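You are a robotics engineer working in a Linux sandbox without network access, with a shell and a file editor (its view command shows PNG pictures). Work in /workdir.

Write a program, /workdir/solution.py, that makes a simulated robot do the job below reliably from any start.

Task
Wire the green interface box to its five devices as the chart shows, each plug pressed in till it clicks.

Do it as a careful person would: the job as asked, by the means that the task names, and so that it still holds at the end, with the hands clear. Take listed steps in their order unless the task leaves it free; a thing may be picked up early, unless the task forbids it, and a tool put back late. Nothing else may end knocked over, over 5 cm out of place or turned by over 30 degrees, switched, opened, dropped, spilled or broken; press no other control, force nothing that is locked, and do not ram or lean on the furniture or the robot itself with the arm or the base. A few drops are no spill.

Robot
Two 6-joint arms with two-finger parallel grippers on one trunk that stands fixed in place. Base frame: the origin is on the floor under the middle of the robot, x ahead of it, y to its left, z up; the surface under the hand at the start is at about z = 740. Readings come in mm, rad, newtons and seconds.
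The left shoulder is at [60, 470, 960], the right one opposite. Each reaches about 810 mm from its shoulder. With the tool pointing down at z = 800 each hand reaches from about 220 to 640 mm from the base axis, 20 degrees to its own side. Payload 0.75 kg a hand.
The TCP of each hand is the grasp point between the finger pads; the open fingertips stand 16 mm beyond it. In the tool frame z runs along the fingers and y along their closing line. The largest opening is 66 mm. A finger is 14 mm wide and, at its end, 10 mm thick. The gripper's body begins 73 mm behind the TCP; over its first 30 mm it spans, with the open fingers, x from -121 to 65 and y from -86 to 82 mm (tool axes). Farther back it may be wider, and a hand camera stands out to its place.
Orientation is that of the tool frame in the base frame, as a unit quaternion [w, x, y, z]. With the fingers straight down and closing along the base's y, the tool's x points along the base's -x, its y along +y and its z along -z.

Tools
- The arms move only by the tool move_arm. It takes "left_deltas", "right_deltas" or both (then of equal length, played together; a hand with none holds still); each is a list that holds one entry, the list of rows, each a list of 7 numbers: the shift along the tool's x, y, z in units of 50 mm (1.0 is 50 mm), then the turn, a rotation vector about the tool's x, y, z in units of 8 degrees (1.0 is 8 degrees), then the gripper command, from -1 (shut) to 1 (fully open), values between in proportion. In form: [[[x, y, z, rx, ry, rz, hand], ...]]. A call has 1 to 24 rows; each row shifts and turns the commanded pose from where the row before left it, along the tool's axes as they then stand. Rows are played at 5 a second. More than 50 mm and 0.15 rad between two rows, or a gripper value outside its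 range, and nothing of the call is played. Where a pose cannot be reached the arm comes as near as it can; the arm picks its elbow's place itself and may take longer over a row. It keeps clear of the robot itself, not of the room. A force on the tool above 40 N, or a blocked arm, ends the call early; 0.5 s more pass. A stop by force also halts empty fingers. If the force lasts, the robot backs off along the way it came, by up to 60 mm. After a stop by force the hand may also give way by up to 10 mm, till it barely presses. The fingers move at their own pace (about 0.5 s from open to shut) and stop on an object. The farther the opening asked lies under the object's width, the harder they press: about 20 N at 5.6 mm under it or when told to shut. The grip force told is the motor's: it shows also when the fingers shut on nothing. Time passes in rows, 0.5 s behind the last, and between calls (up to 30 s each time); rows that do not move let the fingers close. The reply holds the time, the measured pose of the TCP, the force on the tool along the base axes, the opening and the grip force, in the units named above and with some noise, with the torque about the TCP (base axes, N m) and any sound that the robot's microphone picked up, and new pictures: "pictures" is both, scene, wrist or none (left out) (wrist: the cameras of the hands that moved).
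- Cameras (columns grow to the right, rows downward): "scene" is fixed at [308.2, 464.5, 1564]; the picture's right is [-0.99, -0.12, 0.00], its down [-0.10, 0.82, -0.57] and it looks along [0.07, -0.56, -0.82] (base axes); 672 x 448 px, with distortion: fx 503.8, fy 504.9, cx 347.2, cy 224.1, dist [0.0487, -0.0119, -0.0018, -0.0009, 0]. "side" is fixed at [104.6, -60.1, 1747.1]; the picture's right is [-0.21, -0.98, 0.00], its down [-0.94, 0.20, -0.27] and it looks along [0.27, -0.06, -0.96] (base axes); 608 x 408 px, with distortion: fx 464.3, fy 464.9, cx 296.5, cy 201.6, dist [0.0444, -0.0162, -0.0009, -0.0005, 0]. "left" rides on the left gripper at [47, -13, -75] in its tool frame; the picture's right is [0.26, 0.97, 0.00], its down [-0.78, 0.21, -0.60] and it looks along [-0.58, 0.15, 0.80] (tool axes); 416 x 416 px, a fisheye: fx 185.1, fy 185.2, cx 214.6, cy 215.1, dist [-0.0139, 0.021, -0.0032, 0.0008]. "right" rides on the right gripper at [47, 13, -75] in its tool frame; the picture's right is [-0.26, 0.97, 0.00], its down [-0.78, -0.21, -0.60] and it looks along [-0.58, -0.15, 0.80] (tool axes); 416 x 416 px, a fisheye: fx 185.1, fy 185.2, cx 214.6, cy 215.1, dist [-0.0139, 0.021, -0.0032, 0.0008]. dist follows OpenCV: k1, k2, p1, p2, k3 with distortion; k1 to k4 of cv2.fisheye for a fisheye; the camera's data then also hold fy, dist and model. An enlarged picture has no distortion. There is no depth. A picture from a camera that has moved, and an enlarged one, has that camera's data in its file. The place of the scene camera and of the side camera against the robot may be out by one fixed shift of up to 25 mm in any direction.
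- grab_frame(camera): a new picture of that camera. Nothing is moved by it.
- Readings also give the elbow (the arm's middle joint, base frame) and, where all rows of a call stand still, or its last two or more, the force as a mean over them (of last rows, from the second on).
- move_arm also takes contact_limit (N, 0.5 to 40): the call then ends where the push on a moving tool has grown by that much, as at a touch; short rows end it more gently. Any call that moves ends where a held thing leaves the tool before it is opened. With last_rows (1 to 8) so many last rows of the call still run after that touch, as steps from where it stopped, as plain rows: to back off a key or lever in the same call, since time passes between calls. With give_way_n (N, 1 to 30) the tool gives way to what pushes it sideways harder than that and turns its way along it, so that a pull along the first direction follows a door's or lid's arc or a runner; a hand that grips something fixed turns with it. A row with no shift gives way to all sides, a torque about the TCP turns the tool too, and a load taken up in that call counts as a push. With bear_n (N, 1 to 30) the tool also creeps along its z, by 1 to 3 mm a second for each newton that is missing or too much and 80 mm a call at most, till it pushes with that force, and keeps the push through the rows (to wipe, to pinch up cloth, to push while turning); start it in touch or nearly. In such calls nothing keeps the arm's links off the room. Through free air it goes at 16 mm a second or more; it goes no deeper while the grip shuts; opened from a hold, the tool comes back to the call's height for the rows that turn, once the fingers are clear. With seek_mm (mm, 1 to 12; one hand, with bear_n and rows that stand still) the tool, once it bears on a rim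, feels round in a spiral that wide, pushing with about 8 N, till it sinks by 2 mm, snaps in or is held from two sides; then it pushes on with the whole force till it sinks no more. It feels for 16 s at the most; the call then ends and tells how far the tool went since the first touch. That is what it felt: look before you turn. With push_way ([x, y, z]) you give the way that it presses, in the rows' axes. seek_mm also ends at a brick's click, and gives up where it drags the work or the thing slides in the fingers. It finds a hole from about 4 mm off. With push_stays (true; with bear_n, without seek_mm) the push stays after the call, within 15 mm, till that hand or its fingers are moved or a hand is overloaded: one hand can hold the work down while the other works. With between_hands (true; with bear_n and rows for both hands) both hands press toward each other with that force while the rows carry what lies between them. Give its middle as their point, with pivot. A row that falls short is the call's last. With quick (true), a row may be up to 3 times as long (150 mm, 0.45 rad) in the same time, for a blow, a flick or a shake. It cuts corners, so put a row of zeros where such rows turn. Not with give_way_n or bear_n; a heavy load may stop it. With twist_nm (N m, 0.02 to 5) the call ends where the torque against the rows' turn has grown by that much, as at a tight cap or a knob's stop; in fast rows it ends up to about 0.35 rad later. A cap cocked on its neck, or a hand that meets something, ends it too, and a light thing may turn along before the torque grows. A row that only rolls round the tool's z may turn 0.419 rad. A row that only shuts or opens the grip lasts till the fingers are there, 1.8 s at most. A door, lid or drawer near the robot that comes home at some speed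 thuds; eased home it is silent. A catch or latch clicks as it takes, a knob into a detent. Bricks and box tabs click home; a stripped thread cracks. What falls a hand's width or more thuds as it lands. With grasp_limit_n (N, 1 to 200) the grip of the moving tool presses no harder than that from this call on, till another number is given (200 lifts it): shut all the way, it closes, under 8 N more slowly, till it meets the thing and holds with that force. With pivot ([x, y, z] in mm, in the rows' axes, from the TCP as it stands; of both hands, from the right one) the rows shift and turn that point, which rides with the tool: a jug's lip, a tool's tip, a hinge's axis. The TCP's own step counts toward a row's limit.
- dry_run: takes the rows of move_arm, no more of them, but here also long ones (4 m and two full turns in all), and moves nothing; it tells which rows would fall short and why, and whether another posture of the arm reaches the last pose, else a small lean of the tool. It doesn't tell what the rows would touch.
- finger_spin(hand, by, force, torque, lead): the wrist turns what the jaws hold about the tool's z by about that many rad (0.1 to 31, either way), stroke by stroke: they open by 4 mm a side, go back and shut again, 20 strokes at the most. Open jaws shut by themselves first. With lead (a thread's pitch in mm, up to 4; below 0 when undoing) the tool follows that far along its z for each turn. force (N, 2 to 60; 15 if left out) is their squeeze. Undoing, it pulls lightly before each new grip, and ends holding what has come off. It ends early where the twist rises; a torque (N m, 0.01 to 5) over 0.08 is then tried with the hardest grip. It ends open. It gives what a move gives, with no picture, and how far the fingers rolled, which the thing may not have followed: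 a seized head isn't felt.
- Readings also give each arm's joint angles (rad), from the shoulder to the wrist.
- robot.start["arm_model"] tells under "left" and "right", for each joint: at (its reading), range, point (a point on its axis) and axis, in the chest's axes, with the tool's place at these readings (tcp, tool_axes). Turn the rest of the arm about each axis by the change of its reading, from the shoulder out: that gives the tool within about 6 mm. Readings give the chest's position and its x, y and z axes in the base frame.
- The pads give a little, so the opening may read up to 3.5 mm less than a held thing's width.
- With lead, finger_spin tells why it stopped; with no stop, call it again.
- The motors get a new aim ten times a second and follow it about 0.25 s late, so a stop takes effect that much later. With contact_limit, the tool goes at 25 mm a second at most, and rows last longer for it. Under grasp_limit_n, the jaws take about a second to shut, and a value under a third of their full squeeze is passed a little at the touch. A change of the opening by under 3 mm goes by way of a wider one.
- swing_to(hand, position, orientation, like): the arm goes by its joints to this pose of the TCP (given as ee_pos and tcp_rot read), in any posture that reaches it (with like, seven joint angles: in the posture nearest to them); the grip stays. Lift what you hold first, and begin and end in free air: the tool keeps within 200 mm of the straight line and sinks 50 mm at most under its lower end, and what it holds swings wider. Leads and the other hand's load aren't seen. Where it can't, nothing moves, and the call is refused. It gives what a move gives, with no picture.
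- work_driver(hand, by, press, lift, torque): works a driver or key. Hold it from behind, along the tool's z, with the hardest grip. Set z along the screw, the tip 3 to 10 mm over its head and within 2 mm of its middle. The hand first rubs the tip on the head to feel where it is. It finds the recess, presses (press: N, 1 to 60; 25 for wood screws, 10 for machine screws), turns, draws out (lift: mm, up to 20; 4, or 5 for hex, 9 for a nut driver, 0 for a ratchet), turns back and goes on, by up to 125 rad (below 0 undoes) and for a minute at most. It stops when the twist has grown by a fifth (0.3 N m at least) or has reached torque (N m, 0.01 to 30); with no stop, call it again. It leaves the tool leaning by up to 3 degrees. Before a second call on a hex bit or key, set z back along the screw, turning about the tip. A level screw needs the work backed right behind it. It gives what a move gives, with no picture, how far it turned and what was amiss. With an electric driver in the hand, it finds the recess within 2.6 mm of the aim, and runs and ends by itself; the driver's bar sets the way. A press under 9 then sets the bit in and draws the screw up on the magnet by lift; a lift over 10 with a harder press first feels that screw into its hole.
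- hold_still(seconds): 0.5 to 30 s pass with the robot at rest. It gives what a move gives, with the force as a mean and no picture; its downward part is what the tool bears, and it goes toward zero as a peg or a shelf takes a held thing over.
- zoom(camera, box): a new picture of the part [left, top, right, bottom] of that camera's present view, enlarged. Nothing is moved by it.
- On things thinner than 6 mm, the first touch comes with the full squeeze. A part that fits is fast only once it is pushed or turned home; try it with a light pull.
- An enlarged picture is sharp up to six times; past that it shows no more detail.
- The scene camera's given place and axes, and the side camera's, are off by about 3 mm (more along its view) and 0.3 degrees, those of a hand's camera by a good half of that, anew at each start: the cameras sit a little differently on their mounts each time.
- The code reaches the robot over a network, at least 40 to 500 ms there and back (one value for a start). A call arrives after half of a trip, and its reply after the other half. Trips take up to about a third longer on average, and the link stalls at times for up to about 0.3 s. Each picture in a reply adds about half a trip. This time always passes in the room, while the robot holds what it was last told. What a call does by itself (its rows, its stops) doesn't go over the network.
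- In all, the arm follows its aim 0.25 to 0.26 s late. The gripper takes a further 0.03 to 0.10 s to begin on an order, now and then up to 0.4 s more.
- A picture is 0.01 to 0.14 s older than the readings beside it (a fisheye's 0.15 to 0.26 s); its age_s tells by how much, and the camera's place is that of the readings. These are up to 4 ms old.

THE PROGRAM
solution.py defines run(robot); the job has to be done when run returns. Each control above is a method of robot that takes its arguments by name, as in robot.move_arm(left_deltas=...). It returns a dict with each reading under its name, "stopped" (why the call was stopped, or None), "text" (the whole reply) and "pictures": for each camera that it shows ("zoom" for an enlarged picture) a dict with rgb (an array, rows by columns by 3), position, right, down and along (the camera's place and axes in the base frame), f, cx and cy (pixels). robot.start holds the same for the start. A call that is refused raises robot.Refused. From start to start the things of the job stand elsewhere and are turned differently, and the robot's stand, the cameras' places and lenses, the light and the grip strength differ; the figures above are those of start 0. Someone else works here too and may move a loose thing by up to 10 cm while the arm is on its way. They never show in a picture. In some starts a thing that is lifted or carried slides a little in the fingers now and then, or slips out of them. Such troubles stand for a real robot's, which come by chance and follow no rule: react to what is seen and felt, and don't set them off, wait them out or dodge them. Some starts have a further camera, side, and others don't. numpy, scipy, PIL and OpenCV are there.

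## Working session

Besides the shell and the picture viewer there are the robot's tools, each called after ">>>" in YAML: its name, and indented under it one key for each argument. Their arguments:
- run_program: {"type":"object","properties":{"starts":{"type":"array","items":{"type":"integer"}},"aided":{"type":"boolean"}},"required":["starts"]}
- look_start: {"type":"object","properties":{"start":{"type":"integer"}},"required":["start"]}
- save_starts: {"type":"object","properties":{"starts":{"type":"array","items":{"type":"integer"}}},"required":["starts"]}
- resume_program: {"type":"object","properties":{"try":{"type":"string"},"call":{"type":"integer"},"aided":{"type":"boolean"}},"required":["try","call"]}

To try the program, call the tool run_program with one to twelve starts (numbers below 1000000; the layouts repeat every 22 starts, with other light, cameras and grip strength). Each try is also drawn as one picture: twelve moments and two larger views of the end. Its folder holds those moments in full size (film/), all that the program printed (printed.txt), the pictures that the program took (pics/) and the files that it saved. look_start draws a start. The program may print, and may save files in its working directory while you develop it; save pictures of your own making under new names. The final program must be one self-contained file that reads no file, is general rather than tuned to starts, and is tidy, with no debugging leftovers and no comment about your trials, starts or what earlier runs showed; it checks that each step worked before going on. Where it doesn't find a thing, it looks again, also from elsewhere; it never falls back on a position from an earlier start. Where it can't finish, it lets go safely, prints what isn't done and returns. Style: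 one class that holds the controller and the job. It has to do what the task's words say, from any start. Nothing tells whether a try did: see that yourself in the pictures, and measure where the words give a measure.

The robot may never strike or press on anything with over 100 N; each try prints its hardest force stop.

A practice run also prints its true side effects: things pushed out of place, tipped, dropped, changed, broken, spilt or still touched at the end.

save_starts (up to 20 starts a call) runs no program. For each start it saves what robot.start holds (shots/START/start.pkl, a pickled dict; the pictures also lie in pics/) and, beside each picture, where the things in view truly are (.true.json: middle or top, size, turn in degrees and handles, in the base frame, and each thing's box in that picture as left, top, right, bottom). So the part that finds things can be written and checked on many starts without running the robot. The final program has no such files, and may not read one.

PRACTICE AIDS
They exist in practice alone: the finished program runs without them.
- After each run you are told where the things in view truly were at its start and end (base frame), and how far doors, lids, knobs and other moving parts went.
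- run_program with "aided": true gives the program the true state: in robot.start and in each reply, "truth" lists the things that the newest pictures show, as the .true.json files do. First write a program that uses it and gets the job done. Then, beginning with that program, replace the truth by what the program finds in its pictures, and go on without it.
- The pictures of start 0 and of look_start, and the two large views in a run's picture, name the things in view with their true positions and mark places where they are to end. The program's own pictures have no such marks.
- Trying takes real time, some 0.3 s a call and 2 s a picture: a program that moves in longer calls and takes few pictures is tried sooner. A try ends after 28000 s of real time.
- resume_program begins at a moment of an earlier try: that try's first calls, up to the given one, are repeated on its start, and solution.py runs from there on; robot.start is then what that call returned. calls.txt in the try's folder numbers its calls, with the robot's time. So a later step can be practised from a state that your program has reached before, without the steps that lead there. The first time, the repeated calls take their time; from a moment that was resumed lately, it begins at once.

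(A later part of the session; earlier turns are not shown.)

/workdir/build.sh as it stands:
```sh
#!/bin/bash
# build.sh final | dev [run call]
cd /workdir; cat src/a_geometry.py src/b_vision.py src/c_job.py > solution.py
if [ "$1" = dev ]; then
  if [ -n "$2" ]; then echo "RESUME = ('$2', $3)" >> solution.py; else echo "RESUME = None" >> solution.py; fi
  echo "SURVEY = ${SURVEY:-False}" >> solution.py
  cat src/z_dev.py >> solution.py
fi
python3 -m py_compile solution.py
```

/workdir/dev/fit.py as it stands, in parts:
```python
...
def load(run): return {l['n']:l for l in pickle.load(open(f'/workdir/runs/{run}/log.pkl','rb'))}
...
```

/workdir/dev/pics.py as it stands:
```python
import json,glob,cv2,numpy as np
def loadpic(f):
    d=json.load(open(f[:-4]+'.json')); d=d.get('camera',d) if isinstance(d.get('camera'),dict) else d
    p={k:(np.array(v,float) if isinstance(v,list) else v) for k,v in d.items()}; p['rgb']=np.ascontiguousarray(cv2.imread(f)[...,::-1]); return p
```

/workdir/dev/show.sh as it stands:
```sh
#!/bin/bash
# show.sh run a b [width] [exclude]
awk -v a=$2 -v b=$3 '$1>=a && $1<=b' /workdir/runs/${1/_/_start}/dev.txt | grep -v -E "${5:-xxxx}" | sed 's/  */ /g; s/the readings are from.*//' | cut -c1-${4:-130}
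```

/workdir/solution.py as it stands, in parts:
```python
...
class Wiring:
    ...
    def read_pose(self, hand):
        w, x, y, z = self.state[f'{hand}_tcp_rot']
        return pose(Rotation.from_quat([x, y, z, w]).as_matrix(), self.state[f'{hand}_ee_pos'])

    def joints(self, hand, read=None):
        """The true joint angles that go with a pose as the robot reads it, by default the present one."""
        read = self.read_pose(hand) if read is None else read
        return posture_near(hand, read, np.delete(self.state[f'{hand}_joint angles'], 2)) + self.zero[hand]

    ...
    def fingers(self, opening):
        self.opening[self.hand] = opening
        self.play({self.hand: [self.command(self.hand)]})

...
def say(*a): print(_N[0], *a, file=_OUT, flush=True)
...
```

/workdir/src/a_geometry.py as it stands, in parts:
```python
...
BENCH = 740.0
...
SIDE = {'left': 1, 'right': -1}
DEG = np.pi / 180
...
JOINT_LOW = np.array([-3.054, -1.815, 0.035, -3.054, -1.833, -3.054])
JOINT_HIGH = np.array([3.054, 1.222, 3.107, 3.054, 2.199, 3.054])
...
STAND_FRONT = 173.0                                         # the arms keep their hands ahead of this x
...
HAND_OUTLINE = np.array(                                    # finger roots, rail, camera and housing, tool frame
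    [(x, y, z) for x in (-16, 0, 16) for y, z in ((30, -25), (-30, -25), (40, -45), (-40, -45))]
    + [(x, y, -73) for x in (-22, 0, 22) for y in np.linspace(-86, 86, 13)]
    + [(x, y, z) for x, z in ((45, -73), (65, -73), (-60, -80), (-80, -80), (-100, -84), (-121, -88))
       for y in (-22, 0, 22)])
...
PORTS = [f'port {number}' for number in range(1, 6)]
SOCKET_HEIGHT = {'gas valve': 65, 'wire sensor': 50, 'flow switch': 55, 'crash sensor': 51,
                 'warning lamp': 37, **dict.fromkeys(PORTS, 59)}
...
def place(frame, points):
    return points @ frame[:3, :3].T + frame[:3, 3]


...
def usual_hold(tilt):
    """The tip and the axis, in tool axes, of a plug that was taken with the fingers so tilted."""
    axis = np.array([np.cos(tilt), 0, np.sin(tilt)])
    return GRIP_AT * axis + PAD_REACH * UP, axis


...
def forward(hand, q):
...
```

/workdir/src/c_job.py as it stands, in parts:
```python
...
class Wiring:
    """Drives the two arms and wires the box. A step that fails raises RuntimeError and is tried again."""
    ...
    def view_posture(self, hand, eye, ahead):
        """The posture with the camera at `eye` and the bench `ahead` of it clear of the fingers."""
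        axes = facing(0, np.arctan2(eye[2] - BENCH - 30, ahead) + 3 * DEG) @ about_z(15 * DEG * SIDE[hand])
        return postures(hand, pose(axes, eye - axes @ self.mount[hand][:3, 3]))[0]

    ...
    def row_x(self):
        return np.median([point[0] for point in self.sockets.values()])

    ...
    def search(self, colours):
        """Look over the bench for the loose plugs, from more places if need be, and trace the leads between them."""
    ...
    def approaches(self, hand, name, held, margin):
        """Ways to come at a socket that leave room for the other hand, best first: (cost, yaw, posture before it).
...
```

```bash
cd /workdir/dev; ./show.sh 029_63815 439 443 130 "miss|fit_|GAUGE";  ./show.sh 029_63815 473 525 150 "miss|fit_ring|GAUGE"
```

```text
439 PICKED [29.5 1.2 26.1] 29.0 w 13.6
440 move l p [309.4 144. 885.4] F [-6, 8, -1] w 13.9
440 move r p [ 348.6 -297.1 874.8] F [4, 6, -4] w 13.6
441 move l p [340.3 20.2 878.5] F [-7, 12, 0] w 13.9
441 move r p [ 413.3 -351.3 895.2] F [4, 6, -4] w 13.6
442 move l p [351.3 -50.9 824.4] F [-3, 5, 1] w 13.9
442 move r p [ 468.3 -392.8 878.4] F [-6, -2, 4] w 13.7
443 move l p [351.4 -52.4 788.5] F [-5, 10, 3] w 13.9
443 move r p [ 493.1 -407.9 860.2] F [-6, -2, 3] w 13.7
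443 INSERT right -24 warning lamp
473 SEATED warning lamp bias [array([ 0.7, -0.6, -0. ])]
474 move l p [350. -52.6 784.8] F [3, -6, -1] w 13.9
474 LAY left black {}
475 move l p [349.6 -52.3 783.6] F [-2, 5, 2] w 13.9
476 move l p [348.8 -52.2 771. ] F [0, -1, 3] w 13.9
477 move l p [348.6 -51.1 766. ] F [-10, 15, 4] w 13.9
478 move l p [350.4 -52.6 763.9] F [-10, 17, 3] w 13.9
479 move l p [350.9 -53.3 763. ] F [-7, 10, 4] w 13.9
480 move l p [350.3 -53.1 761.8] F [-9, 15, 5] w 13.9
481 move l p [350.3 -53.1 761.7] F [-8, 15, 7] w 13.9
482 move l p [350.3 -53.2 761.8] F [-2, 2, -1] w 13.9
482 SANK 5.5
483 move l p [349.5 -52.3 761.9] F [-4, 9, 0] w 27.3
484 move l p [347.8 -48.7 788.2] F [9, -16, -4] w 27.3
485 move l p [344.6 -41.6 897.7] F [-1, 0, -6] w 27.3
486 swin l p [322.1 438.8 992.5] F [7, -1, 3] w 27.3
487 CONNECT t=805
488 swin l p [368.4 210.8 957.5] F [-8, 7, -2] w 27.3
490 find_plugs #135 bla19(291,365,-38) bla17(514,225,-90) bla17(277,50,-52) gre73(262,78,98)
491 swin l p [322.6 440. 992.9] F [8, -3, 1] w 27.3
493 swin r p [ 367. -317.8 958.7] F [-6, -4, -1] w 27.5
495 find_plugs #136 bla21(539,-356,-83) bla19(539,-266,82) gre82(383,-479,-83)
496 swin r p [ 322. -439.5 992.8] F [6, 2, 1] w 27.5
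498 swin l p [370.3 39.8 954.4] F [-9, 14, -3] w 27.3
500 find_plugs #137 bla59(475,44,90) bla31(566,-5,-15) bla24(472,39,165) bla23(529,286,-150) gre83(261,81,98)
500 LEAD black
500 PICK right black [475. 43.6] 90 cost 2.9 [0.8 0.6 1.4 0.2 0.6 2.5]
501 swin l p [322.2 439.6 993.1] F [7, -2, 2] w 27.3
503 swin r p [391.5 -42.7 873.2] F [-6, -8, 1] w 27.5
505 swin r p [440.3 -42.3 842.8] F [-7, -7, 1] w 27.5
507 find_plugs #138 bla74(475,46,98) bla26(547,-36,30) bla20(554,18,0) bla18(544,-44,-38)
508 fit_plug #139 q0.81 at [475.7 42.5 749.1] d[ 1. -3.2 1.7] turn 6.1 pitch -2
509 swin r p [387.5 -45. 853.9] F [8, 8, -3] w 27.5
511 swin r p [433. -26.3 845.5] F [-6, -9, 1] w 27.5
513 move r p [455. -5.3 807.3] F [-8, -9, 2] w 53.9
513 STYLE t27l0s-50
514 fit_plug #140 q0.81 at [475.3 42.1 749.4] d[-0.4 -0.4 0.4] turn 0.4 pitch -2
515 move r p [465.4 8.2 778.3] F [-8, -10, 4] w 53.9
516 fit_plug #141 q0.83 at [474.8 42.1 749.1] d[-0.5 0.1 -0.3] turn 0.3 pitch -1
517 move r p [467.2 9.8 774. ] F [-14, -14, 9] w 53.3
518 move r p [467.5 10. 773.7] F [-12, -11, 12] w 53.3
519 move r p [467.7 10. 773.4] F [-4, 0, 15] w 53.3
520 move r p [467.5 10.3 773.7] F [3, 4, 2] w 53.4
520 SANK 15.3
520 SETBACK something bars the way to the black plug
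521 move r p [467.4 10.4 773.8] F [2, 2, 2] w 53.4
522 move r p [467.4 10.4 773.8] F [2, 2, 2] w 53.4
523 move r p [456.7 -0.5 795.4] F [10, 11, -4] w 53.4
524 move r p [429.1 -25.1 898.6] F [7, 11, -3] w 53.4
525 swin r p [ 321.7 -439. 992.8] F [8, 1, 0] w 53.4
```

```bash
cd /workdir/dev; cat > t15.py <<'EOF'
# where a laid plug was put and where it was next picked
import glob,re,sys,numpy as np
for d in sorted(sum((glob.glob(f'/workdir/runs/{a}*') for a in sys.argv[1:]),[])):
    L=open(d+'/dev.txt').read().split('\n')
    for i,l in enumerate(L):
        if ' LAY ' in l:
            j=next((k for k in range(i,len(L)) if 'SANK' in L[k]),None)
            if j is None: continue
            mv=[x for x in L[i:j] if ' move ' in x]
            col=l.split()[3]
            nx=next((x for x in L[j:] if ' PICK ' in x and col in x),'')
            print(d[-11:],l.split()[0],l.split()[2],col,re.search(r'p (\[.*?\])',mv[-1])[1] if mv else '', '->',' '.join(nx.split()[2:8]).split('cost')[0])
EOF
python3 t15.py 026 028 029
```

```text
026_start71 344 left black [368.6 -55.8 760.8] -> right black [357.1 -32. ] 105
026_start78 601 left black [350.3 -25.8 754.5] -> right black [318.5 -6.1] 135 
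026_start81 483 left black [347.5 -53.3 764.4] -> right black [323.2 -32.5] 128 
026_start85 576 right yellow [357.1 109.1 766.2] -> left yellow [332. 84.3] -135 
026_start86 585 left black [363.1 -25.3 760.1] -> right black [330.5 0.7] 135 
026_start93 311 left black [340.1 -84.5 762.6] -> right black [330.6 -58. ] 112
026_start97 451 left black [289.6 -85.1 760.7] -> right black [270.7 -56.6] 128 
28_start110 592 left black [ 382.9 -114.5  766.1] -> right black [347. -97.9] 135 
28_start112 644 left black [ 349.9 -114.2  757.5] -> right black [315.5 -95.3] 135 
28_start113 558 left black [349.4 -26.7 759.6] -> right black [317. -5.9] 135 
28_start115 429 left black [368.  -54.1 760. ] -> right black [351.6 -28.8] 112 
28_start119 246 left green [217.  137.9 759.3] -> left green [222.6 179.7] 112 
28_start119 260 right green [ 255.1 -343.3  761.1] -> left green [222.6 179.7] 112 
28_start119 513 left black [284.9 -82.8 760.1] -> right black [278.1 -43.5] 112 
28_start121 571 left black [372.6 -51.9 757.5] -> right black [345.7 -31.8] 128 
start185227 416 left black [286.9 -85.1 764.5] -> right black [279.7 -38.7] 128 
start248143 133 right green [ 238.7 -450.6  759.6] -> right green [ 229.3 -486.6] -98
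start248143 147 left green [214.6  32.8 761.1] -> right green [ 229.3 -486.6] -98
start248143 456 left black [367.2 -52.1 759.2] -> right black [355.6 -27.6] 105 
start390288 509 right black [ 347.8 -207.5  761.7] -> left black [440.8 277.3] 120 
_start63815 474 left black [350.3 -53.2 761.8] -> right black [475. 43.6] 90 
_start63815 573 right black [475.   14.4 762. ] -> right black [475. 41.8] 90 
start693346 597 left black [375.4   6.  759.7] -> right black [347.2 30.5] 128 
start920091 563 left black [429.3   0.8 758. ] -> right black [407.1 33.7] 112 
start957701 615 right yellow [354.1 112.7 754.7] -> left yellow [327.5 92.5] -135 
```

```bash
cd /workdir/dev; cat v.py | head -30; python3 v.py 3 416 0 029_63815 135 136 137 138 139 141; ls ../runs/029_start63815/film | head -20
```

```text
# v.py cols size marks run n1 n2 ... [run n ...]
from sol import *; import sys
ims=[];lab=[]
for a in sys.argv[4:]:
    if '_' in a: r=Run(a.replace('_','_start')); continue
    im=r.show(int(a),int(sys.argv[3]),1); k=int(sys.argv[2])/im.shape[1]; ims.append(r.show(int(a),int(sys.argv[3]),k)); lab.append(a)
mont(ims,int(sys.argv[1]),'/workdir/out/a.png',1,lab)
00_0s.png
01_35s.png
02_102s.png
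03_143s.png
04_209s.png
05_293s.png
06_457s.png
07_636s.png
08_786s.png
09_923s.png
10_1136s.png
11_1317s.png
```

View /workdir/out/a.png

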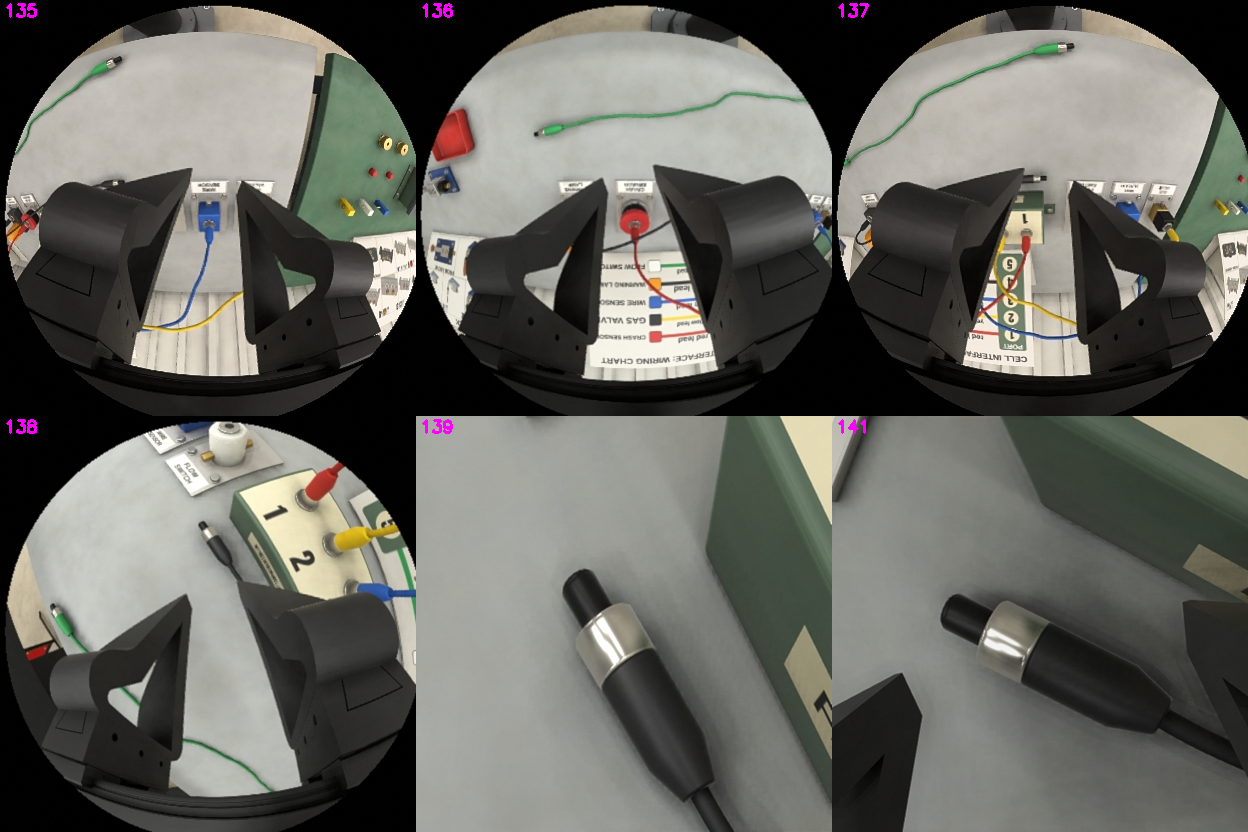

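```bash
cd /workdir/runs; ls -d 0[12]* | sed 's/_.*//' | uniq -c | tr '\n' ' '; echo; for d in 02[0-9]*; do [ -f $d/dev.txt ] && grep -H -E "SETBACK|NOTE" $d/dev.txt; done | grep -v "NOTE pull\|NOTE control\|027_" | sed 's/\/dev.txt//; s/; the commanded.*//' | awk '{k=$1; sub(/:.*/,"",k); $1=""; key=k $0; if(!(key in s)){s[key]=1; print k,$0}}' | cut -c1-140
```

```text
      1 010       2 011       1 012      12 013       1 014       1 015       2 016       4 017       1 018       6 019       8 020       8 021       1 022       1 023       1 024      12 025      12 026       2 027      12 028      12 029 
021_start44  SETBACK no hand can take the black plug
021_start44  SETBACK the black plug is no longer where it was seen
021_start52  SETBACK swing_to was refused: it found no way there; nothing moved
021_start53  SETBACK the arm was stopped in row 3 (left hand): the held thing left the tool
021_start58  SETBACK swing_to was refused: it found no way there; nothing moved
024_start44  SETBACK no hand can take the yellow plug
025_start71  NOTE pop
025_start71  SETBACK the arm was stopped in row 6 (right hand): the force on the tool passed its limit at 40 N (the readings are from after 
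025_start71  SETBACK port 3 is not seen clearly
025_start71  SETBACK no hand can take the green plug
025_start71  SETBACK no green plug is in sight
025_start75  SETBACK the plug sits badly in the left hand
025_start76  SETBACK no red plug is in sight
025_start78  SETBACK the left hand cannot take the black plug on as it holds it
026_start76  SETBACK the fingers do not have the blue plug by its body
026_start97  SETBACK the arm was stopped in row 3 (left hand): the held thing left the tool
026_start98  SETBACK the arm was stopped in row 7 (left hand): the held thing left the tool
026_start98  SETBACK no hand can take the blue plug
028_start115  SETBACK the fingers do not have the green plug by its body
028_start119  SETBACK the plug sits badly in the left hand
029_start248143  SETBACK the plug sits badly in the left hand
029_start63815  SETBACK something bars the way to the black plug
029_start63815  SETBACK the plug sits badly in the right hand
```

```bash
cd /workdir/dev; sed -n 1,25p sol.py | cut -c1-160; cat > t16.py <<'EOF'
import sys,pickle,numpy as np
src=''.join(open(f'/workdir/src/{f}.py').read() for f in ('a_geometry','b_vision','c_job')); G={}; exec(src,G); globals().update(G)
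st=pickle.load(open('/workdir/runs/028_start116/state_31.pkl','rb'))
w=Wiring.__new__(Wiring); w.__dict__.update(st); w.zero={h:np.zeros(6) for h in SIDE}
base={'gas valve':(544,343),'wire sensor':(544,255),'flow switch':(544,168),'crash sensor':(544,-255),'warning lamp':(534,-365),**{p:(554,58-44*i) for i,p in enumerate(PORTS)}}
for dx in (-100,-50,0,50):
  for dy in (-150,-100,0,100,150):
    w.sockets={n:np.array([x+dx,y+dy,BENCH+SOCKET_HEIGHT[n]],float) for n,(x,y) in base.items()}
    w.plugged={}
    o=[]
    for n in ['gas valve','wire sensor','flow switch']+PORTS+['crash sensor','warning lamp']:
        w.plugged={m:'red' for m in base if m!=n}
        o.append(n[0]+n[-1]+':'+(''.join(h[0] for h in SIDE if w.approaches(h,n,usual_hold(27*DEG),1)) or '--'+''.join(h[0] for h in SIDE if w.approaches(h,n,usual_hold(27*DEG),0))))
    bad=[]
    def chk(tag,x,y,ahead):
        h='left' if y>0 else 'right'; q=w.view_posture(h,[x,y,1035],ahead)
        eye=(forward(h,q)@w.mount[h])[:3,3]; near=place(forward(h,q),HAND_OUTLINE)[:,0].min()
        if norm(eye-[x,y,1035])>2 or (q<JOINT_LOW).any() or (q>JOINT_HIGH).any() or near<STAND_FRONT: bad.append(f'{tag}({x:.0f},{y:.0f})')
    m=w.sockets['port 3']
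    chk('chart',m[0]-200,m[1]-40,750); chk('chart',m[0]-200,m[1]+110,750)
    for a in (260,-260,90,-90,420,-420): chk('search',w.row_x()-235,np.clip(m[1]+30+a,-450,450),40)
    for names in (['gas valve', 'wire sensor', 'flow switch'], PORTS, ['crash sensor', 'warning lamp']):
        mm=np.mean([w.sockets[n] for n in names],0); chk('check',mm[0]-190,mm[1],330)
    print(dx,dy,' '.join(o),bad)
EOF
python3 t16.py
```

```text
exec(''.join(open('/workdir/src/'+f).read() for f in ('a_geometry.py','b_vision.py','c_job.py')))
import pickle,json,glob,time
np.set_printoptions(precision=1,suppress=True,linewidth=200)
RIG={'gas valve':(544,343),'wire sensor':(544,256),'flow switch':(544,170),**{f'port {i+1}':(554,58-44*i) for i in range(5)},'crash sensor':(546,-252),'warning 
def offline(s,dx=0,dy=0):
    class R: start=pickle.load(open(f'/workdir/shots/{s}/start.pkl','rb'))
    w=Wiring(R); w.sockets={k:np.array([v[0]+dx,v[1]+dy,BENCH+SOCKET_HEIGHT[k]]) for k,v in RIG.items()}; return w
from pics import loadpic
from mont import mont
class Run:
    def __init__(s,pre):
        s.dir=sorted(glob.glob(f'/workdir/runs/{pre}')+glob.glob(f'/workdir/runs/{pre}_*'))[0]; s.files=[f for f in sorted(glob.glob(s.dir+'/pics/*.png'),key=la
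        s.log=pickle.load(open(s.dir+'/log.pkl','rb'))
    def state(s,n):
        w=offline(0); w.__dict__.update(pickle.load(open(f'{s.dir}/state_{n}.pkl','rb'))); return w
    def pic(s,n):
        p=loadpic(s.files[n]); C=[l[4] for l in s.log if l[0][:2]=='fi' and l[1]==n and len(l)>4]
        return taken_from(p,C[-1]) if C else p
    def show(s,n,marks=True,scale=1):
        p=s.pic(n); im=cv2.resize(p['rgb'][...,::-1],None,fx=scale,fy=scale,interpolation=cv2.INTER_CUBIC)
        for l in s.log:
            if marks and l[1]==n and l[0] in('fit_plug','fit_ring'):
                P=(plug_outline(*l[3][:2],p['position'],l[2][0]) if l[0]=='fit_plug' else ring_outline(*l[3][:2],p['position']))[0]
                for u in project(p,P): cv2.circle(im,tuple(int(v) for v in ((u+.5)*scale-.5)*16),14,(255,0,255) if l[0]=='fit_ring' else (0,255,255),-1,cv2.LINE
        return im
-100 -150 ge:l wr:lr fh:lr p1:lr p2:r p3:r p4:r p5:r cr:r wp:r []
-100 -100 ge:l wr:lr fh:lr p1:lr p2:lr p3:lr p4:r p5:r cr:r wp:r []
-100 0 ge:l wr:l fh:l p1:lr p2:lr p3:lr p4:lr p5:lr cr:r wp:r []
-100 100 ge:l wr:l fh:l p1:l p2:lr p3:lr p4:lr p5:lr cr:lr wp:r []
-100 150 ge:l wr:l fh:l p1:l p2:l p3:lr p4:lr p5:lr cr:lr wp:r []
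-50 -150 ge:l wr:lr fh:lr p1:lr p2:r p3:r p4:r p5:r cr:r wp:r []
-50 -100 ge:l wr:l fh:lr p1:lr p2:lr p3:r p4:r p5:r cr:r wp:r []
-50 0 ge:l wr:l fh:l p1:lr p2:lr p3:lr p4:lr p5:r cr:r wp:r []
-50 100 ge:l wr:l fh:l p1:l p2:l p3:lr p4:lr p5:lr cr:r wp:r []
-50 150 ge:l wr:l fh:l p1:l p2:l p3:l p4:lr p5:lr cr:lr wp:r []
0 -150 ge:l wr:l fh:lr p1:r p2:r p3:r p4:r p5:r cr:r wp:r []
0 -100 ge:l wr:l fh:lr p1:lr p2:r p3:r p4:r p5:r cr:r wp:r []
0 0 ge:l wr:l fh:l p1:lr p2:lr p3:lr p4:lr p5:r cr:r wp:r []
0 100 ge:l wr:l fh:l p1:l p2:l p3:lr p4:lr p5:lr cr:r wp:r []
0 150 ge:l wr:l fh:l p1:l p2:l p3:l p4:lr p5:lr cr:r wp:r []
50 -150 ge:l wr:l fh:lr p1:r p2:r p3:r p4:r p5:r cr:r wp:r []
50 -100 ge:l wr:l fh:l p1:r p2:r p3:r p4:r p5:r cr:r wp:r ['search(364,-10)']
50 0 ge:l wr:l fh:l p1:l p2:lr p3:lr p4:r p5:r cr:r wp:r []
50 100 ge:l wr:l fh:l p1:l p2:l p3:l p4:lr p5:lr cr:r wp:r []
50 150 ge:l wr:l fh:l p1:l p2:l p3:l p4:l p5:lr cr:r wp:r []
```

```bash
cd /workdir; ./build.sh final; cp solution.py out/final_v7.py; cp -r src src_v7; cat > dev/inject.py <<'EOF'
_Dev = Dev
class Dev(_Dev):
    def __init__(self, robot):
        super().__init__(robot)
        self.rng = np.random.default_rng(int(robot.start['pictures']['left']['rgb'].astype(int).sum()))
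        self.carries = self.guides = 0; self.in_carry = False
        self.drop_carry = set(self.rng.choice([1, 2, 3, 4], 2, replace=False).tolist()); self.drop_guide = int(self.rng.integers(5, 11))
    def drop(self, hand, why):
        say('NOTE drop', why, hand, forward(hand, self.joints(hand))[:3, 3])
        keep = self.hand; self.hand = hand
        self.fingers(22); self.fingers(0); self.hand = keep
        self.aim.update({h: self.read_pose(h) for h in SIDE if h not in self.parked})
        raise RuntimeError('injected drop')
    def carry(self, ends):
        self.carries += 1; self.in_carry = self.carries in self.drop_carry
        try: super().carry(ends)
        finally: self.in_carry = False
    def play(self, paths):
        if self.in_carry:
            self.in_carry = False; n = len(next(iter(paths.values()))); k = int(self.rng.integers(2, n + 1))
            super().play({h: p[:k] for h, p in paths.items()})
            self.drop(list(paths)[int(self.rng.integers(len(paths)))], f'carry {k}/{n}')
        super().play(paths)
    def lower(self, *a):
        self.guides += 1
        if self.guides == self.drop_guide: self.drop(self.hand, 'guide')
        return super().lower(*a)
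EOF
./build.sh dev; cat dev/inject.py >> solution.py; python3 -m py_compile solution.py
```

```text
(no output)
```

>>> run_program:
  starts: [110,111,113,114,116,121,128,119,82,83,85,86]

```text
start 110: the program ran to its end; ended at 1272 s after 926 calls; force stops 0; side effects: none; picture: runs/030_start110/film.png
truly, at the start (base frame, mm): yellow lead middle [369.0, -136.0, 743.0]; yellow plug middle [369.0, 124.0, 747.0], turned 180.0 degrees; yellow plug middle [369.0, -396.0, 747.0], turned 1.0 degrees; blue lead middle [447.0, -140.0, 743.0]; blue plug middle [447.0, 120.0, 747.0], turned 2.0 degrees; blue plug middle [447.0, -400.0, 747.0], turned 2.0 degrees; green lead middle [346.0, -37.0, 743.0]; green plug middle [345.0, 223.0, 747.0], turned 180.0 degrees; green plug middle [347.0, -296.0, 747.0], turned 9.0 degrees; red lead middle [405.0, -50.0, 743.0]; red plug middle [423.0, 208.0, 747.0], turned 169.0 degrees; red plug middle [386.0, -309.0, 747.0], turned -4.0 degrees; black lead middle [310.0, -152.0, 743.0]; black plug middle [331.0, 107.0, 747.0], turned 176.0 degrees; black plug middle [292.0, -411.0, 747.0], turned -4.0 degrees
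truly, at the end (base frame, mm): yellow lead middle [547.0, 71.0, 925.0]; yellow plug middle [544.0, 242.0, 819.0], turned 9.0 degrees; yellow plug middle [554.0, -86.0, 814.0], turned 31.0 degrees; blue lead middle [562.0, 15.0, 926.0]; blue plug middle [544.0, 155.0, 804.0], turned 42.0 degrees; blue plug middle [553.0, -130.0, 814.0], turned 142.0 degrees; green lead middle [564.0, -72.0, 930.0]; green plug middle [544.0, 68.0, 809.0], turned 25.0 degrees; green plug middle [554.0, -218.0, 814.0], turned 153.0 degrees; red lead middle [549.0, -203.0, 922.0]; red plug middle [553.0, -41.0, 814.0], turned -7.0 degrees; red plug middle [543.0, -355.0, 805.0], turned 160.0 degrees; black lead middle [556.0, -296.0, 905.0]; black plug middle [553.0, -174.0, 814.0], turned 15.0 degrees; black plug middle [534.0, -465.0, 791.0], turned -142.0 degrees; thumb nut middle [359.0, 515.0, 749.0], turned -90.0 degrees
10 plugged; setbacks 3 real 2115s

start 111: the program ran to its end; ended at 2029 s after 1427 calls; force stops 0; side effects: none; picture: runs/030_start111/film.png
truly, at the start (base frame, mm): yellow lead middle [348.0, -39.0, 743.0]; yellow plug middle [345.0, 220.0, 747.0], turned 2.0 degrees; yellow plug middle [349.0, -299.0, 747.0], turned 179.0 degrees; blue lead middle [442.0, 34.0, 743.0]; blue plug middle [442.0, 294.0, 747.0], turned 1.0 degrees; blue plug middle [441.0, -225.0, 747.0], turned 1.0 degrees; green lead middle [311.0, 15.0, 746.0]; green plug middle [353.0, 268.0, 747.0], turned 3.0 degrees; green plug middle [262.0, -239.0, 747.0], turned 178.0 degrees; red lead middle [405.0, 124.0, 743.0]; red plug middle [392.0, 383.0, 747.0], turned -179.0 degrees; red plug middle [418.0, -135.0, 747.0], turned 3.0 degrees; black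 lead middle [307.0, 101.0, 744.0]; black plug middle [300.0, 360.0, 747.0], turned -173.0 degrees; black plug middle [316.0, -158.0, 747.0], turned 2.0 degrees
truly, at the end (base frame, mm): yellow lead middle [563.0, 235.0, 886.0]; yellow plug middle [556.0, 438.0, 763.0], turned -25.0 degrees; yellow plug middle [554.0, 64.0, 814.0], turned -160.0 degrees; blue lead middle [562.0, 167.0, 917.0]; blue plug middle [543.0, 305.0, 805.0], turned 6.0 degrees; blue plug middle [553.0, 19.0, 814.0], turned -159.0 degrees; green lead middle [565.0, 67.0, 927.0]; green plug middle [543.0, 218.0, 809.0], turned 15.0 degrees; green plug middle [553.0, -68.0, 814.0], turned 160.0 degrees; red lead middle [558.0, -39.0, 922.0]; red plug middle [554.0, 108.0, 815.0], turned -25.0 degrees; red plug middle [544.0, -205.0, 805.0], turned -154.0 degrees; black lead middle [551.0, -173.0, 921.0]; black plug middle [554.0, -24.0, 814.0], turned -37.0 degrees; black plug middle [535.0, -315.0, 791.0], turned 173.0 degrees; red scrap tray middle [344.0, -590.0, 754.0], turned -90.0 degrees
Not done: the yellow lead is not plugged into gas valve
9 plugged; setbacks 11 real 2677s

start 113: the program ran to its end; ended at 1645 s after 1102 calls; force stops 2, the hardest at 40 N; side effects: none; picture: runs/030_start113/film.png
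truly, at the start (base frame, mm): yellow lead middle [374.0, -95.0, 743.0]; yellow plug middle [361.0, 164.0, 747.0], turned -177.0 degrees; yellow plug middle [388.0, -355.0, 747.0], turned 4.0 degrees; blue lead middle [447.0, -43.0, 743.0]; blue plug middle [448.0, 217.0, 747.0], turned 1.0 degrees; blue plug middle [445.0, -302.0, 747.0], turned 1.0 degrees; green lead middle [269.0, -63.0, 743.0]; green plug middle [283.0, 196.0, 747.0], turned 177.0 degrees; green plug middle [255.0, -322.0, 747.0], turned 4.0 degrees; red lead middle [398.0, -18.0, 743.0]; red plug middle [391.0, 241.0, 747.0], turned 180.0 degrees; red plug middle [405.0, -278.0, 747.0], turned 2.0 degrees; black lead middle [302.0, 12.0, 743.0]; black plug middle [300.0, 271.0, 747.0], turned -179.0 degrees; black plug middle [308.0, -248.0, 747.0], turned 1.0 degrees
truly, at the end (base frame, mm): yellow lead middle [501.0, 92.0, 781.0]; yellow plug middle [558.0, 291.0, 751.0], turned -67.0 degrees; yellow plug middle [553.0, 14.0, 814.0], turned 66.0 degrees; blue lead middle [561.0, 114.0, 927.0]; blue plug middle [543.0, 255.0, 804.0], turned 7.0 degrees; blue plug middle [554.0, -31.0, 814.0], turned -171.0 degrees; green lead middle [559.0, 27.0, 930.0]; green plug middle [543.0, 168.0, 809.0], turned -7.0 degrees; green plug middle [553.0, -118.0, 814.0], turned 175.0 degrees; red lead middle [562.0, -99.0, 923.0]; red plug middle [554.0, 58.0, 814.0], turned -17.0 degrees; red plug middle [544.0, -255.0, 805.0], turned -175.0 degrees; black lead middle [553.0, -221.0, 921.0]; black plug middle [553.0, -75.0, 814.0], turned 58.0 degrees; black plug middle [534.0, -365.0, 791.0], turned 173.0 degrees; thumb nut middle [359.0, 615.0, 749.0], turned -90.0 degrees
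Not done: the yellow lead is not plugged into gas valve
9 plugged; setbacks 10 real 2378s

start 114: the program ran to its end; ended at 1941 s after 1250 calls; force stops 0; side effects: none; picture: runs/030_start114/film.png
truly, at the start (base frame, mm): yellow lead middle [359.0, -153.0, 743.0]; yellow plug middle [354.0, 106.0, 747.0], turned -179.0 degrees; yellow plug middle [365.0, -412.0, 747.0], turned 3.0 degrees; blue lead middle [445.0, -66.0, 743.0]; blue plug middle [440.0, 194.0, 747.0], turned 2.0 degrees; blue plug middle [448.0, -325.0, 747.0], turned 2.0 degrees; green lead middle [277.0, -31.0, 743.0]; green plug middle [259.0, 228.0, 747.0], turned -176.0 degrees; green plug middle [296.0, -290.0, 747.0], turned 6.0 degrees; red lead middle [389.0, 9.0, 743.0]; red plug middle [394.0, 268.0, 747.0], turned 173.0 degrees; red plug middle [385.0, -251.0, 747.0], turned -1.0 degrees; black lead middle [339.0, 56.0, 743.0]; black plug middle [347.0, 315.0, 747.0], turned 179.0 degrees; black plug middle [334.0, -204.0, 747.0], turned -1.0 degrees
truly, at the end (base frame, mm): yellow lead middle [550.0, 175.0, 927.0]; yellow plug middle [543.0, 342.0, 819.0], turned 23.0 degrees; yellow plug middle [554.0, 13.0, 814.0], turned -172.0 degrees; blue lead middle [489.0, -123.0, 782.0]; blue plug middle [390.0, -215.0, 749.0], turned 57.0 degrees; blue plug middle [475.0, -193.0, 747.0], turned 12.0 degrees; green lead middle [600.0, 36.0, 905.0]; green plug middle [544.0, 168.0, 809.0], turned 52.0 degrees; green plug middle [554.0, -118.0, 814.0], turned -170.0 degrees; red lead middle [518.0, -105.0, 811.0]; red plug middle [554.0, 58.0, 814.0], turned -24.0 degrees; red plug middle [544.0, -255.0, 805.0], turned -175.0 degrees; black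 lead middle [533.0, -217.0, 821.0]; black plug middle [554.0, -74.0, 814.0], turned -37.0 degrees; black plug middle [535.0, -365.0, 791.0], turned 164.0 degrees; thumb nut middle [359.0, 615.0, 749.0], turned -90.0 degrees
Not done: the blue lead is not plugged into port 3
Not done: the blue lead is not plugged into wire sensor
8 plugged; setbacks 11 real 3045s

start 116: the program ran to its end; ended at 1966 s after 1560 calls; force stops 0; side effects: none; picture: runs/030_start116/film.png
truly, at the start (base frame, mm): yellow lead middle [369.0, -36.0, 743.0]; yellow plug middle [369.0, 224.0, 747.0], turned 180.0 degrees; yellow plug middle [369.0, -296.0, 747.0], turned 1.0 degrees; blue lead middle [447.0, -40.0, 743.0]; blue plug middle [447.0, 220.0, 747.0], turned 2.0 degrees; blue plug middle [447.0, -300.0, 747.0], turned 2.0 degrees; green lead middle [269.0, -12.0, 743.0]; green plug middle [269.0, 248.0, 747.0], turned 180.0 degrees; green plug middle [269.0, -271.0, 747.0], turned 2.0 degrees; red lead middle [410.0, 13.0, 743.0]; red plug middle [405.0, 273.0, 747.0], turned 179.0 degrees; red plug middle [416.0, -246.0, 747.0], turned 1.0 degrees; black lead middle [344.0, 38.0, 743.0]; black plug middle [343.0, 298.0, 747.0], turned -180.0 degrees; black plug middle [347.0, -221.0, 747.0], turned 0.0 degrees; wiring chart middle [761.0, -115.0, 873.0], turned -79.0 degrees
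truly, at the end (base frame, mm): yellow lead middle [553.0, 175.0, 927.0]; yellow plug middle [543.0, 342.0, 819.0], turned -1.0 degrees; yellow plug middle [553.0, 13.0, 814.0], turned -163.0 degrees; blue lead middle [607.0, 107.0, 896.0]; blue plug middle [544.0, 255.0, 804.0], turned 8.0 degrees; blue plug middle [554.0, -30.0, 814.0], turned -167.0 degrees; green lead middle [570.0, 91.0, 877.0]; green plug middle [606.0, 262.0, 767.0], turned 26.0 degrees; green plug middle [554.0, -117.0, 815.0], turned 159.0 degrees; red lead middle [573.0, -100.0, 919.0]; red plug middle [554.0, 58.0, 814.0], turned -7.0 degrees; red plug middle [543.0, -255.0, 805.0], turned -178.0 degrees; black lead middle [565.0, -220.0, 917.0]; black plug middle [553.0, -74.0, 814.0], turned 57.0 degrees; black plug middle [534.0, -365.0, 791.0], turned 169.0 degrees; thumb nut middle [359.0, 615.0, 749.0], turned -90.0 degrees
Not done: the green lead is not plugged into flow switch
9 plugged; setbacks 11 real 2831s

start 121: the program ran to its end; ended at 1320 s after 811 calls; force stops 0; side effects: none; picture: runs/030_start121/film.png
truly, at the start (base frame, mm): yellow lead middle [374.0, -113.0, 743.0]; yellow plug middle [376.0, 147.0, 747.0], turned 179.0 degrees; yellow plug middle [374.0, -372.0, 747.0], turned 1.0 degrees; blue lead middle [444.0, -59.0, 743.0]; blue plug middle [447.0, 201.0, 747.0], turned 1.0 degrees; blue plug middle [441.0, -318.0, 747.0], turned 1.0 degrees; green lead middle [280.0, -174.0, 743.0]; green plug middle [258.0, 85.0, 747.0], turned -175.0 degrees; green plug middle [302.0, -432.0, 747.0], turned 12.0 degrees; red lead middle [406.0, -26.0, 743.0]; red plug middle [414.0, 233.0, 747.0], turned 176.0 degrees; red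 plug middle [397.0, -285.0, 747.0], turned -2.0 degrees; black lead middle [312.0, -16.0, 743.0]; black plug middle [323.0, 243.0, 747.0], turned 178.0 degrees; black plug middle [304.0, -276.0, 747.0], turned -2.0 degrees; wiring chart middle [782.0, 32.0, 873.0], turned -87.0 degrees
truly, at the end (base frame, mm): yellow lead middle [563.0, 128.0, 926.0]; yellow plug middle [544.0, 292.0, 819.0], turned 13.0 degrees; yellow plug middle [553.0, -36.0, 815.0], turned -171.0 degrees; blue lead middle [566.0, 65.0, 926.0]; blue plug middle [544.0, 205.0, 804.0], turned 11.0 degrees; blue plug middle [553.0, -80.0, 814.0], turned -179.0 degrees; green lead middle [567.0, -24.0, 929.0]; green plug middle [544.0, 118.0, 809.0], turned 6.0 degrees; green plug middle [554.0, -168.0, 814.0], turned -178.0 degrees; red lead middle [566.0, -162.0, 919.0]; red plug middle [554.0, 8.0, 814.0], turned -14.0 degrees; red plug middle [544.0, -305.0, 805.0], turned 123.0 degrees; black lead middle [563.0, -266.0, 918.0]; black plug middle [553.0, -124.0, 814.0], turned 59.0 degrees; black plug middle [535.0, -415.0, 791.0], turned 169.0 degrees; thumb nut middle [359.0, 565.0, 749.0], turned -90.0 degrees
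10 plugged; setbacks 2 real 2067s

start 128: the program ran to its end; ended at 1790 s after 1166 calls; force stops 2, the hardest at 44 N; side effects: none; picture: runs/030_start128/film.png
truly, at the start (base frame, mm): yellow lead middle [372.0, -112.0, 743.0]; yellow plug middle [378.0, 148.0, 747.0], turned 180.0 degrees; yellow plug middle [369.0, -372.0, 747.0], turned 1.0 degrees; blue lead middle [454.0, 16.0, 743.0]; blue plug middle [455.0, 276.0, 747.0], turned 1.0 degrees; blue plug middle [453.0, -243.0, 747.0], turned 1.0 degrees; green lead middle [291.0, -64.0, 743.0]; green plug middle [290.0, 196.0, 747.0], turned 180.0 degrees; green plug middle [292.0, -323.0, 747.0], turned 2.0 degrees; red lead middle [406.0, 16.0, 744.0]; red plug middle [397.0, 275.0, 753.0], turned 138.0 degrees; red plug middle [420.0, -243.0, 747.0], turned 3.0 degrees; black lead middle [366.0, 91.0, 743.0]; black plug middle [410.0, 346.0, 748.0], turned 158.0 degrees; black plug middle [336.0, -167.0, 747.0], turned -9.0 degrees; yellow wire guide middle [519.0, 614.0, 764.0], turned -90.0 degrees
truly, at the end (base frame, mm): yellow lead middle [556.0, 226.0, 927.0]; yellow plug middle [543.0, 391.0, 819.0], turned 20.0 degrees; yellow plug middle [553.0, 64.0, 814.0], turned -159.0 degrees; blue lead middle [554.0, 161.0, 928.0]; blue plug middle [544.0, 305.0, 804.0], turned 13.0 degrees; blue plug middle [553.0, 19.0, 814.0], turned 173.0 degrees; green lead middle [561.0, 76.0, 931.0]; green plug middle [543.0, 218.0, 810.0], turned 2.0 degrees; green plug middle [553.0, -68.0, 814.0], turned -168.0 degrees; red lead middle [548.0, -48.0, 924.0]; red plug middle [555.0, 108.0, 814.0], turned -9.0 degrees; red plug middle [544.0, -205.0, 805.0], turned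 -174.0 degrees; black lead middle [520.0, -176.0, 916.0]; black plug middle [554.0, -24.0, 815.0], turned -13.0 degrees; black plug middle [534.0, -315.0, 791.0], turned 51.0 degrees; red scrap tray middle [344.0, -590.0, 754.0], turned -90.0 degrees
10 plugged; setbacks 6 real 2622s

start 119: the program ran to its end; ended at 2216 s after 1565 calls; force stops 0; side effects: none; picture: runs/030_start119/film.png
truly, at the start (base frame, mm): yellow lead middle [321.0, -137.0, 743.0]; yellow plug middle [350.0, 118.0, 747.0], turned 156.0 degrees; yellow plug middle [319.0, -397.0, 747.0], turned 173.0 degrees; blue lead middle [397.0, -140.0, 743.0]; blue plug middle [397.0, 120.0, 747.0], turned 2.0 degrees; blue plug middle [397.0, -400.0, 747.0], turned 2.0 degrees; green lead middle [222.0, -121.0, 743.0]; green plug middle [208.0, 138.0, 747.0], turned -177.0 degrees; green plug middle [236.0, -380.0, 747.0], turned 5.0 degrees; red lead middle [356.0, -206.0, 744.0]; red plug middle [352.0, 54.0, 748.0], turned -177.0 degrees; red plug middle [365.0, -466.0, 748.0], turned 2.0 degrees; black lead middle [327.0, -58.0, 746.0]; black plug middle [298.0, 199.0, 748.0], turned -177.0 degrees; black plug middle [339.0, -315.0, 748.0], turned -14.0 degrees
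truly, at the end (base frame, mm): yellow lead middle [488.0, 24.0, 832.0]; yellow plug middle [494.0, 239.0, 821.0], turned 11.0 degrees; yellow plug middle [505.0, -87.0, 817.0], turned -167.0 degrees; blue lead middle [513.0, 15.0, 927.0]; blue plug middle [494.0, 155.0, 804.0], turned 11.0 degrees; blue plug middle [504.0, -130.0, 814.0], turned 176.0 degrees; green lead middle [490.0, -102.0, 846.0]; green plug middle [493.0, 68.0, 809.0], turned -119.0 degrees; green plug middle [503.0, -218.0, 814.0], turned -89.0 degrees; red lead middle [508.0, -195.0, 921.0]; red plug middle [504.0, -42.0, 814.0], turned 56.0 degrees; red plug middle [494.0, -355.0, 805.0], turned 164.0 degrees; black lead middle [486.0, -259.0, 823.0]; black plug middle [504.0, -174.0, 814.0], turned -144.0 degrees; black plug middle [485.0, -463.0, 793.0], turned 129.0 degrees; thumb nut middle [309.0, 515.0, 749.0], turned -90.0 degrees
10 plugged; setbacks 8 real 4111s

start 82: the program ran to its end; ended at 1659 s after 1270 calls; force stops 0; side effects: none; picture: runs/030_start82/film.png
truly, at the start (base frame, mm): yellow lead middle [367.0, -8.0, 743.0]; yellow plug middle [366.0, 252.0, 747.0], turned 180.0 degrees; yellow plug middle [369.0, -267.0, 747.0], turned 2.0 degrees; blue lead middle [450.0, 30.0, 743.0]; blue plug middle [448.0, 290.0, 747.0], turned 2.0 degrees; blue plug middle [450.0, -229.0, 747.0], turned 2.0 degrees; green lead middle [287.0, -127.0, 743.0]; green plug middle [292.0, 133.0, 747.0], turned 179.0 degrees; green plug middle [282.0, -386.0, 747.0], turned 7.0 degrees; red lead middle [413.0, -4.0, 743.0]; red plug middle [416.0, 256.0, 747.0], turned 178.0 degrees; red plug middle [411.0, -263.0, 747.0], turned 0.0 degrees; black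 lead middle [316.0, 81.0, 743.0]; black plug middle [298.0, 340.0, 747.0], turned -176.0 degrees; black plug middle [336.0, -178.0, 747.0], turned 4.0 degrees
truly, at the end (base frame, mm): yellow lead middle [548.0, 175.0, 927.0]; yellow plug middle [543.0, 342.0, 819.0], turned -7.0 degrees; yellow plug middle [554.0, 14.0, 814.0], turned -164.0 degrees; blue lead middle [559.0, 108.0, 932.0]; blue plug middle [543.0, 255.0, 804.0], turned 14.0 degrees; blue plug middle [560.0, -40.0, 825.0], turned 179.0 degrees; green lead middle [560.0, 25.0, 931.0]; green plug middle [544.0, 168.0, 810.0], turned 0.0 degrees; green plug middle [554.0, -118.0, 814.0], turned 175.0 degrees; red lead middle [556.0, -100.0, 923.0]; red plug middle [554.0, 58.0, 814.0], turned -13.0 degrees; red plug middle [544.0, -255.0, 805.0], turned 170.0 degrees; black lead middle [555.0, -224.0, 921.0]; black plug middle [554.0, -74.0, 814.0], turned -31.0 degrees; black plug middle [534.0, -365.0, 791.0], turned 172.0 degrees; thumb nut middle [359.0, 615.0, 749.0], turned -90.0 degrees
Not done: the blue lead is not plugged into port 3
9 plugged; setbacks 11 real 2429s

start 83: the program ran to its end; ended at 1643 s after 1007 calls; force stops 0; side effects: none; picture: runs/030_start83/film.png
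truly, at the start (base frame, mm): yellow lead middle [394.0, -128.0, 743.0]; yellow plug middle [376.0, 131.0, 747.0], turned -175.0 degrees; yellow plug middle [416.0, -387.0, 747.0], turned 7.0 degrees; blue lead middle [447.0, -7.0, 743.0]; blue plug middle [444.0, 252.0, 747.0], turned 2.0 degrees; blue plug middle [449.0, -267.0, 747.0], turned 3.0 degrees; green lead middle [303.0, 56.0, 743.0]; green plug middle [329.0, 314.0, 747.0], turned 175.0 degrees; green plug middle [275.0, -203.0, 747.0], turned 5.0 degrees; red lead middle [410.0, 31.0, 743.0]; red plug middle [404.0, 290.0, 747.0], turned 179.0 degrees; red plug middle [425.0, -228.0, 747.0], turned 6.0 degrees; black lead middle [304.0, 68.0, 744.0]; black plug middle [276.0, 325.0, 747.0], turned -175.0 degrees; black plug middle [336.0, -188.0, 747.0], turned 7.0 degrees
truly, at the end (base frame, mm): yellow lead middle [555.0, 175.0, 926.0]; yellow plug middle [543.0, 342.0, 819.0], turned 13.0 degrees; yellow plug middle [554.0, 13.0, 814.0], turned 173.0 degrees; blue lead middle [547.0, 113.0, 928.0]; blue plug middle [543.0, 255.0, 804.0], turned 7.0 degrees; blue plug middle [554.0, -30.0, 814.0], turned -166.0 degrees; green lead middle [548.0, 26.0, 931.0]; green plug middle [544.0, 168.0, 809.0], turned 0.0 degrees; green plug middle [554.0, -118.0, 814.0], turned -157.0 degrees; red lead middle [555.0, -105.0, 923.0]; red plug middle [553.0, 58.0, 814.0], turned -18.0 degrees; red plug middle [544.0, -255.0, 805.0], turned 104.0 degrees; black lead middle [558.0, -226.0, 920.0]; black plug middle [554.0, -74.0, 814.0], turned -33.0 degrees; black plug middle [535.0, -365.0, 791.0], turned 171.0 degrees; thumb nut middle [359.0, 615.0, 749.0], turned -90.0 degrees
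10 plugged; setbacks 3 real 2438s

start 85: the program ran to its end; ended at 2584 s after 1629 calls; force stops 0; side effects: none; picture: runs/030_start85/film.png
truly, at the start (base frame, mm): yellow lead middle [367.0, 76.0, 743.0]; yellow plug middle [370.0, 335.0, 747.0], turned 179.0 degrees; yellow plug middle [366.0, -184.0, 747.0], turned 1.0 degrees; blue lead middle [444.0, 30.0, 744.0]; blue plug middle [442.0, 290.0, 747.0], turned -178.0 degrees; blue plug middle [445.0, -229.0, 747.0], turned 1.0 degrees; green lead middle [272.0, 112.0, 743.0]; green plug middle [283.0, 372.0, 747.0], turned 177.0 degrees; green plug middle [262.0, -147.0, 747.0], turned -1.0 degrees; red lead middle [427.0, 168.0, 743.0]; red plug middle [429.0, 428.0, 747.0], turned 5.0 degrees; red plug middle [424.0, -91.0, 747.0], turned 0.0 degrees; black lead middle [328.0, 13.0, 743.0]; black plug middle [334.0, 272.0, 747.0], turned 179.0 degrees; black plug middle [325.0, -247.0, 747.0], turned -1.0 degrees
truly, at the end (base frame, mm): yellow lead middle [555.0, 260.0, 925.0]; yellow plug middle [544.0, 441.0, 819.0], turned 12.0 degrees; yellow plug middle [554.0, 114.0, 814.0], turned 56.0 degrees; blue lead middle [517.0, 200.0, 811.0]; blue plug middle [543.0, 355.0, 804.0], turned 10.0 degrees; blue plug middle [553.0, 70.0, 814.0], turned -162.0 degrees; green lead middle [559.0, 126.0, 930.0]; green plug middle [543.0, 268.0, 809.0], turned 9.0 degrees; green plug middle [553.0, -18.0, 814.0], turned -169.0 degrees; red lead middle [533.0, 14.0, 920.0]; red plug middle [554.0, 158.0, 814.0], turned 18.0 degrees; red plug middle [543.0, -155.0, 805.0], turned 176.0 degrees; black lead middle [508.0, -60.0, 804.0]; black plug middle [491.0, 190.0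, 751.0], turned -156.0 degrees; black plug middle [535.0, -265.0, 791.0], turned -79.0 degrees; red scrap tray middle [344.0, -540.0, 754.0], turned -90.0 degrees
Not done: the black lead is not plugged into port 4
9 plugged; setbacks 14 real 3596s

start 86: the program ran to its end; ended at 2847 s after 1779 calls; force stops 0; side effects: if green lead b on the floor; if green lead a is still touched; picture: runs/030_start86/film.png
truly, at the start (base frame, mm): yellow lead middle [350.0, -94.0, 743.0]; yellow plug middle [364.0, 165.0, 747.0], turned 176.0 degrees; yellow plug middle [336.0, -353.0, 747.0], turned -2.0 degrees; blue lead middle [447.0, -40.0, 743.0]; blue plug middle [447.0, 220.0, 747.0], turned 2.0 degrees; blue plug middle [447.0, -300.0, 747.0], turned 2.0 degrees; green lead middle [282.0, 50.0, 743.0]; green plug middle [290.0, 309.0, 747.0], turned 178.0 degrees; green plug middle [275.0, -210.0, 747.0], turned 0.0 degrees; red lead middle [397.0, 43.0, 743.0]; red plug middle [388.0, 303.0, 747.0], turned 176.0 degrees; red plug middle [406.0, -216.0, 747.0], turned 2.0 degrees; black lead middle [336.0, -10.0, 743.0]; black plug middle [353.0, 249.0, 747.0], turned 177.0 degrees; black plug middle [322.0, -270.0, 747.0], turned -3.0 degrees
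truly, at the end (base frame, mm): yellow lead middle [544.0, 175.0, 927.0]; yellow plug middle [543.0, 342.0, 819.0], turned 9.0 degrees; yellow plug middle [554.0, 14.0, 814.0], turned -166.0 degrees; blue lead middle [557.0, 116.0, 928.0]; blue plug middle [543.0, 255.0, 804.0], turned 16.0 degrees; blue plug middle [554.0, -30.0, 814.0], turned -167.0 degrees; green lead middle [202.0, 101.0, 67.0]; green plug middle [23.0, 101.0, 147.0], turned 66.0 degrees; green plug middle [192.0, 246.0, 8.0], turned 72.0 degrees; red lead middle [556.0, -102.0, 924.0]; red plug middle [553.0, 58.0, 814.0], turned -15.0 degrees; red plug middle [544.0, -255.0, 806.0], turned 174.0 degrees; black lead middle [565.0, -194.0, 814.0]; black plug middle [598.0, 40.0, 748.0], turned -180.0 degrees; black plug middle [534.0, -365.0, 791.0], turned 53.0 degrees; thumb nut middle [359.0, 615.0, 749.0], turned -90.0 degrees
Not done: the black lead is not plugged into port 4
Not done: the green lead is not plugged into port 5
Not done: the green lead is not plugged into flow switch
7 plugged; setbacks 20 real 4876s
```

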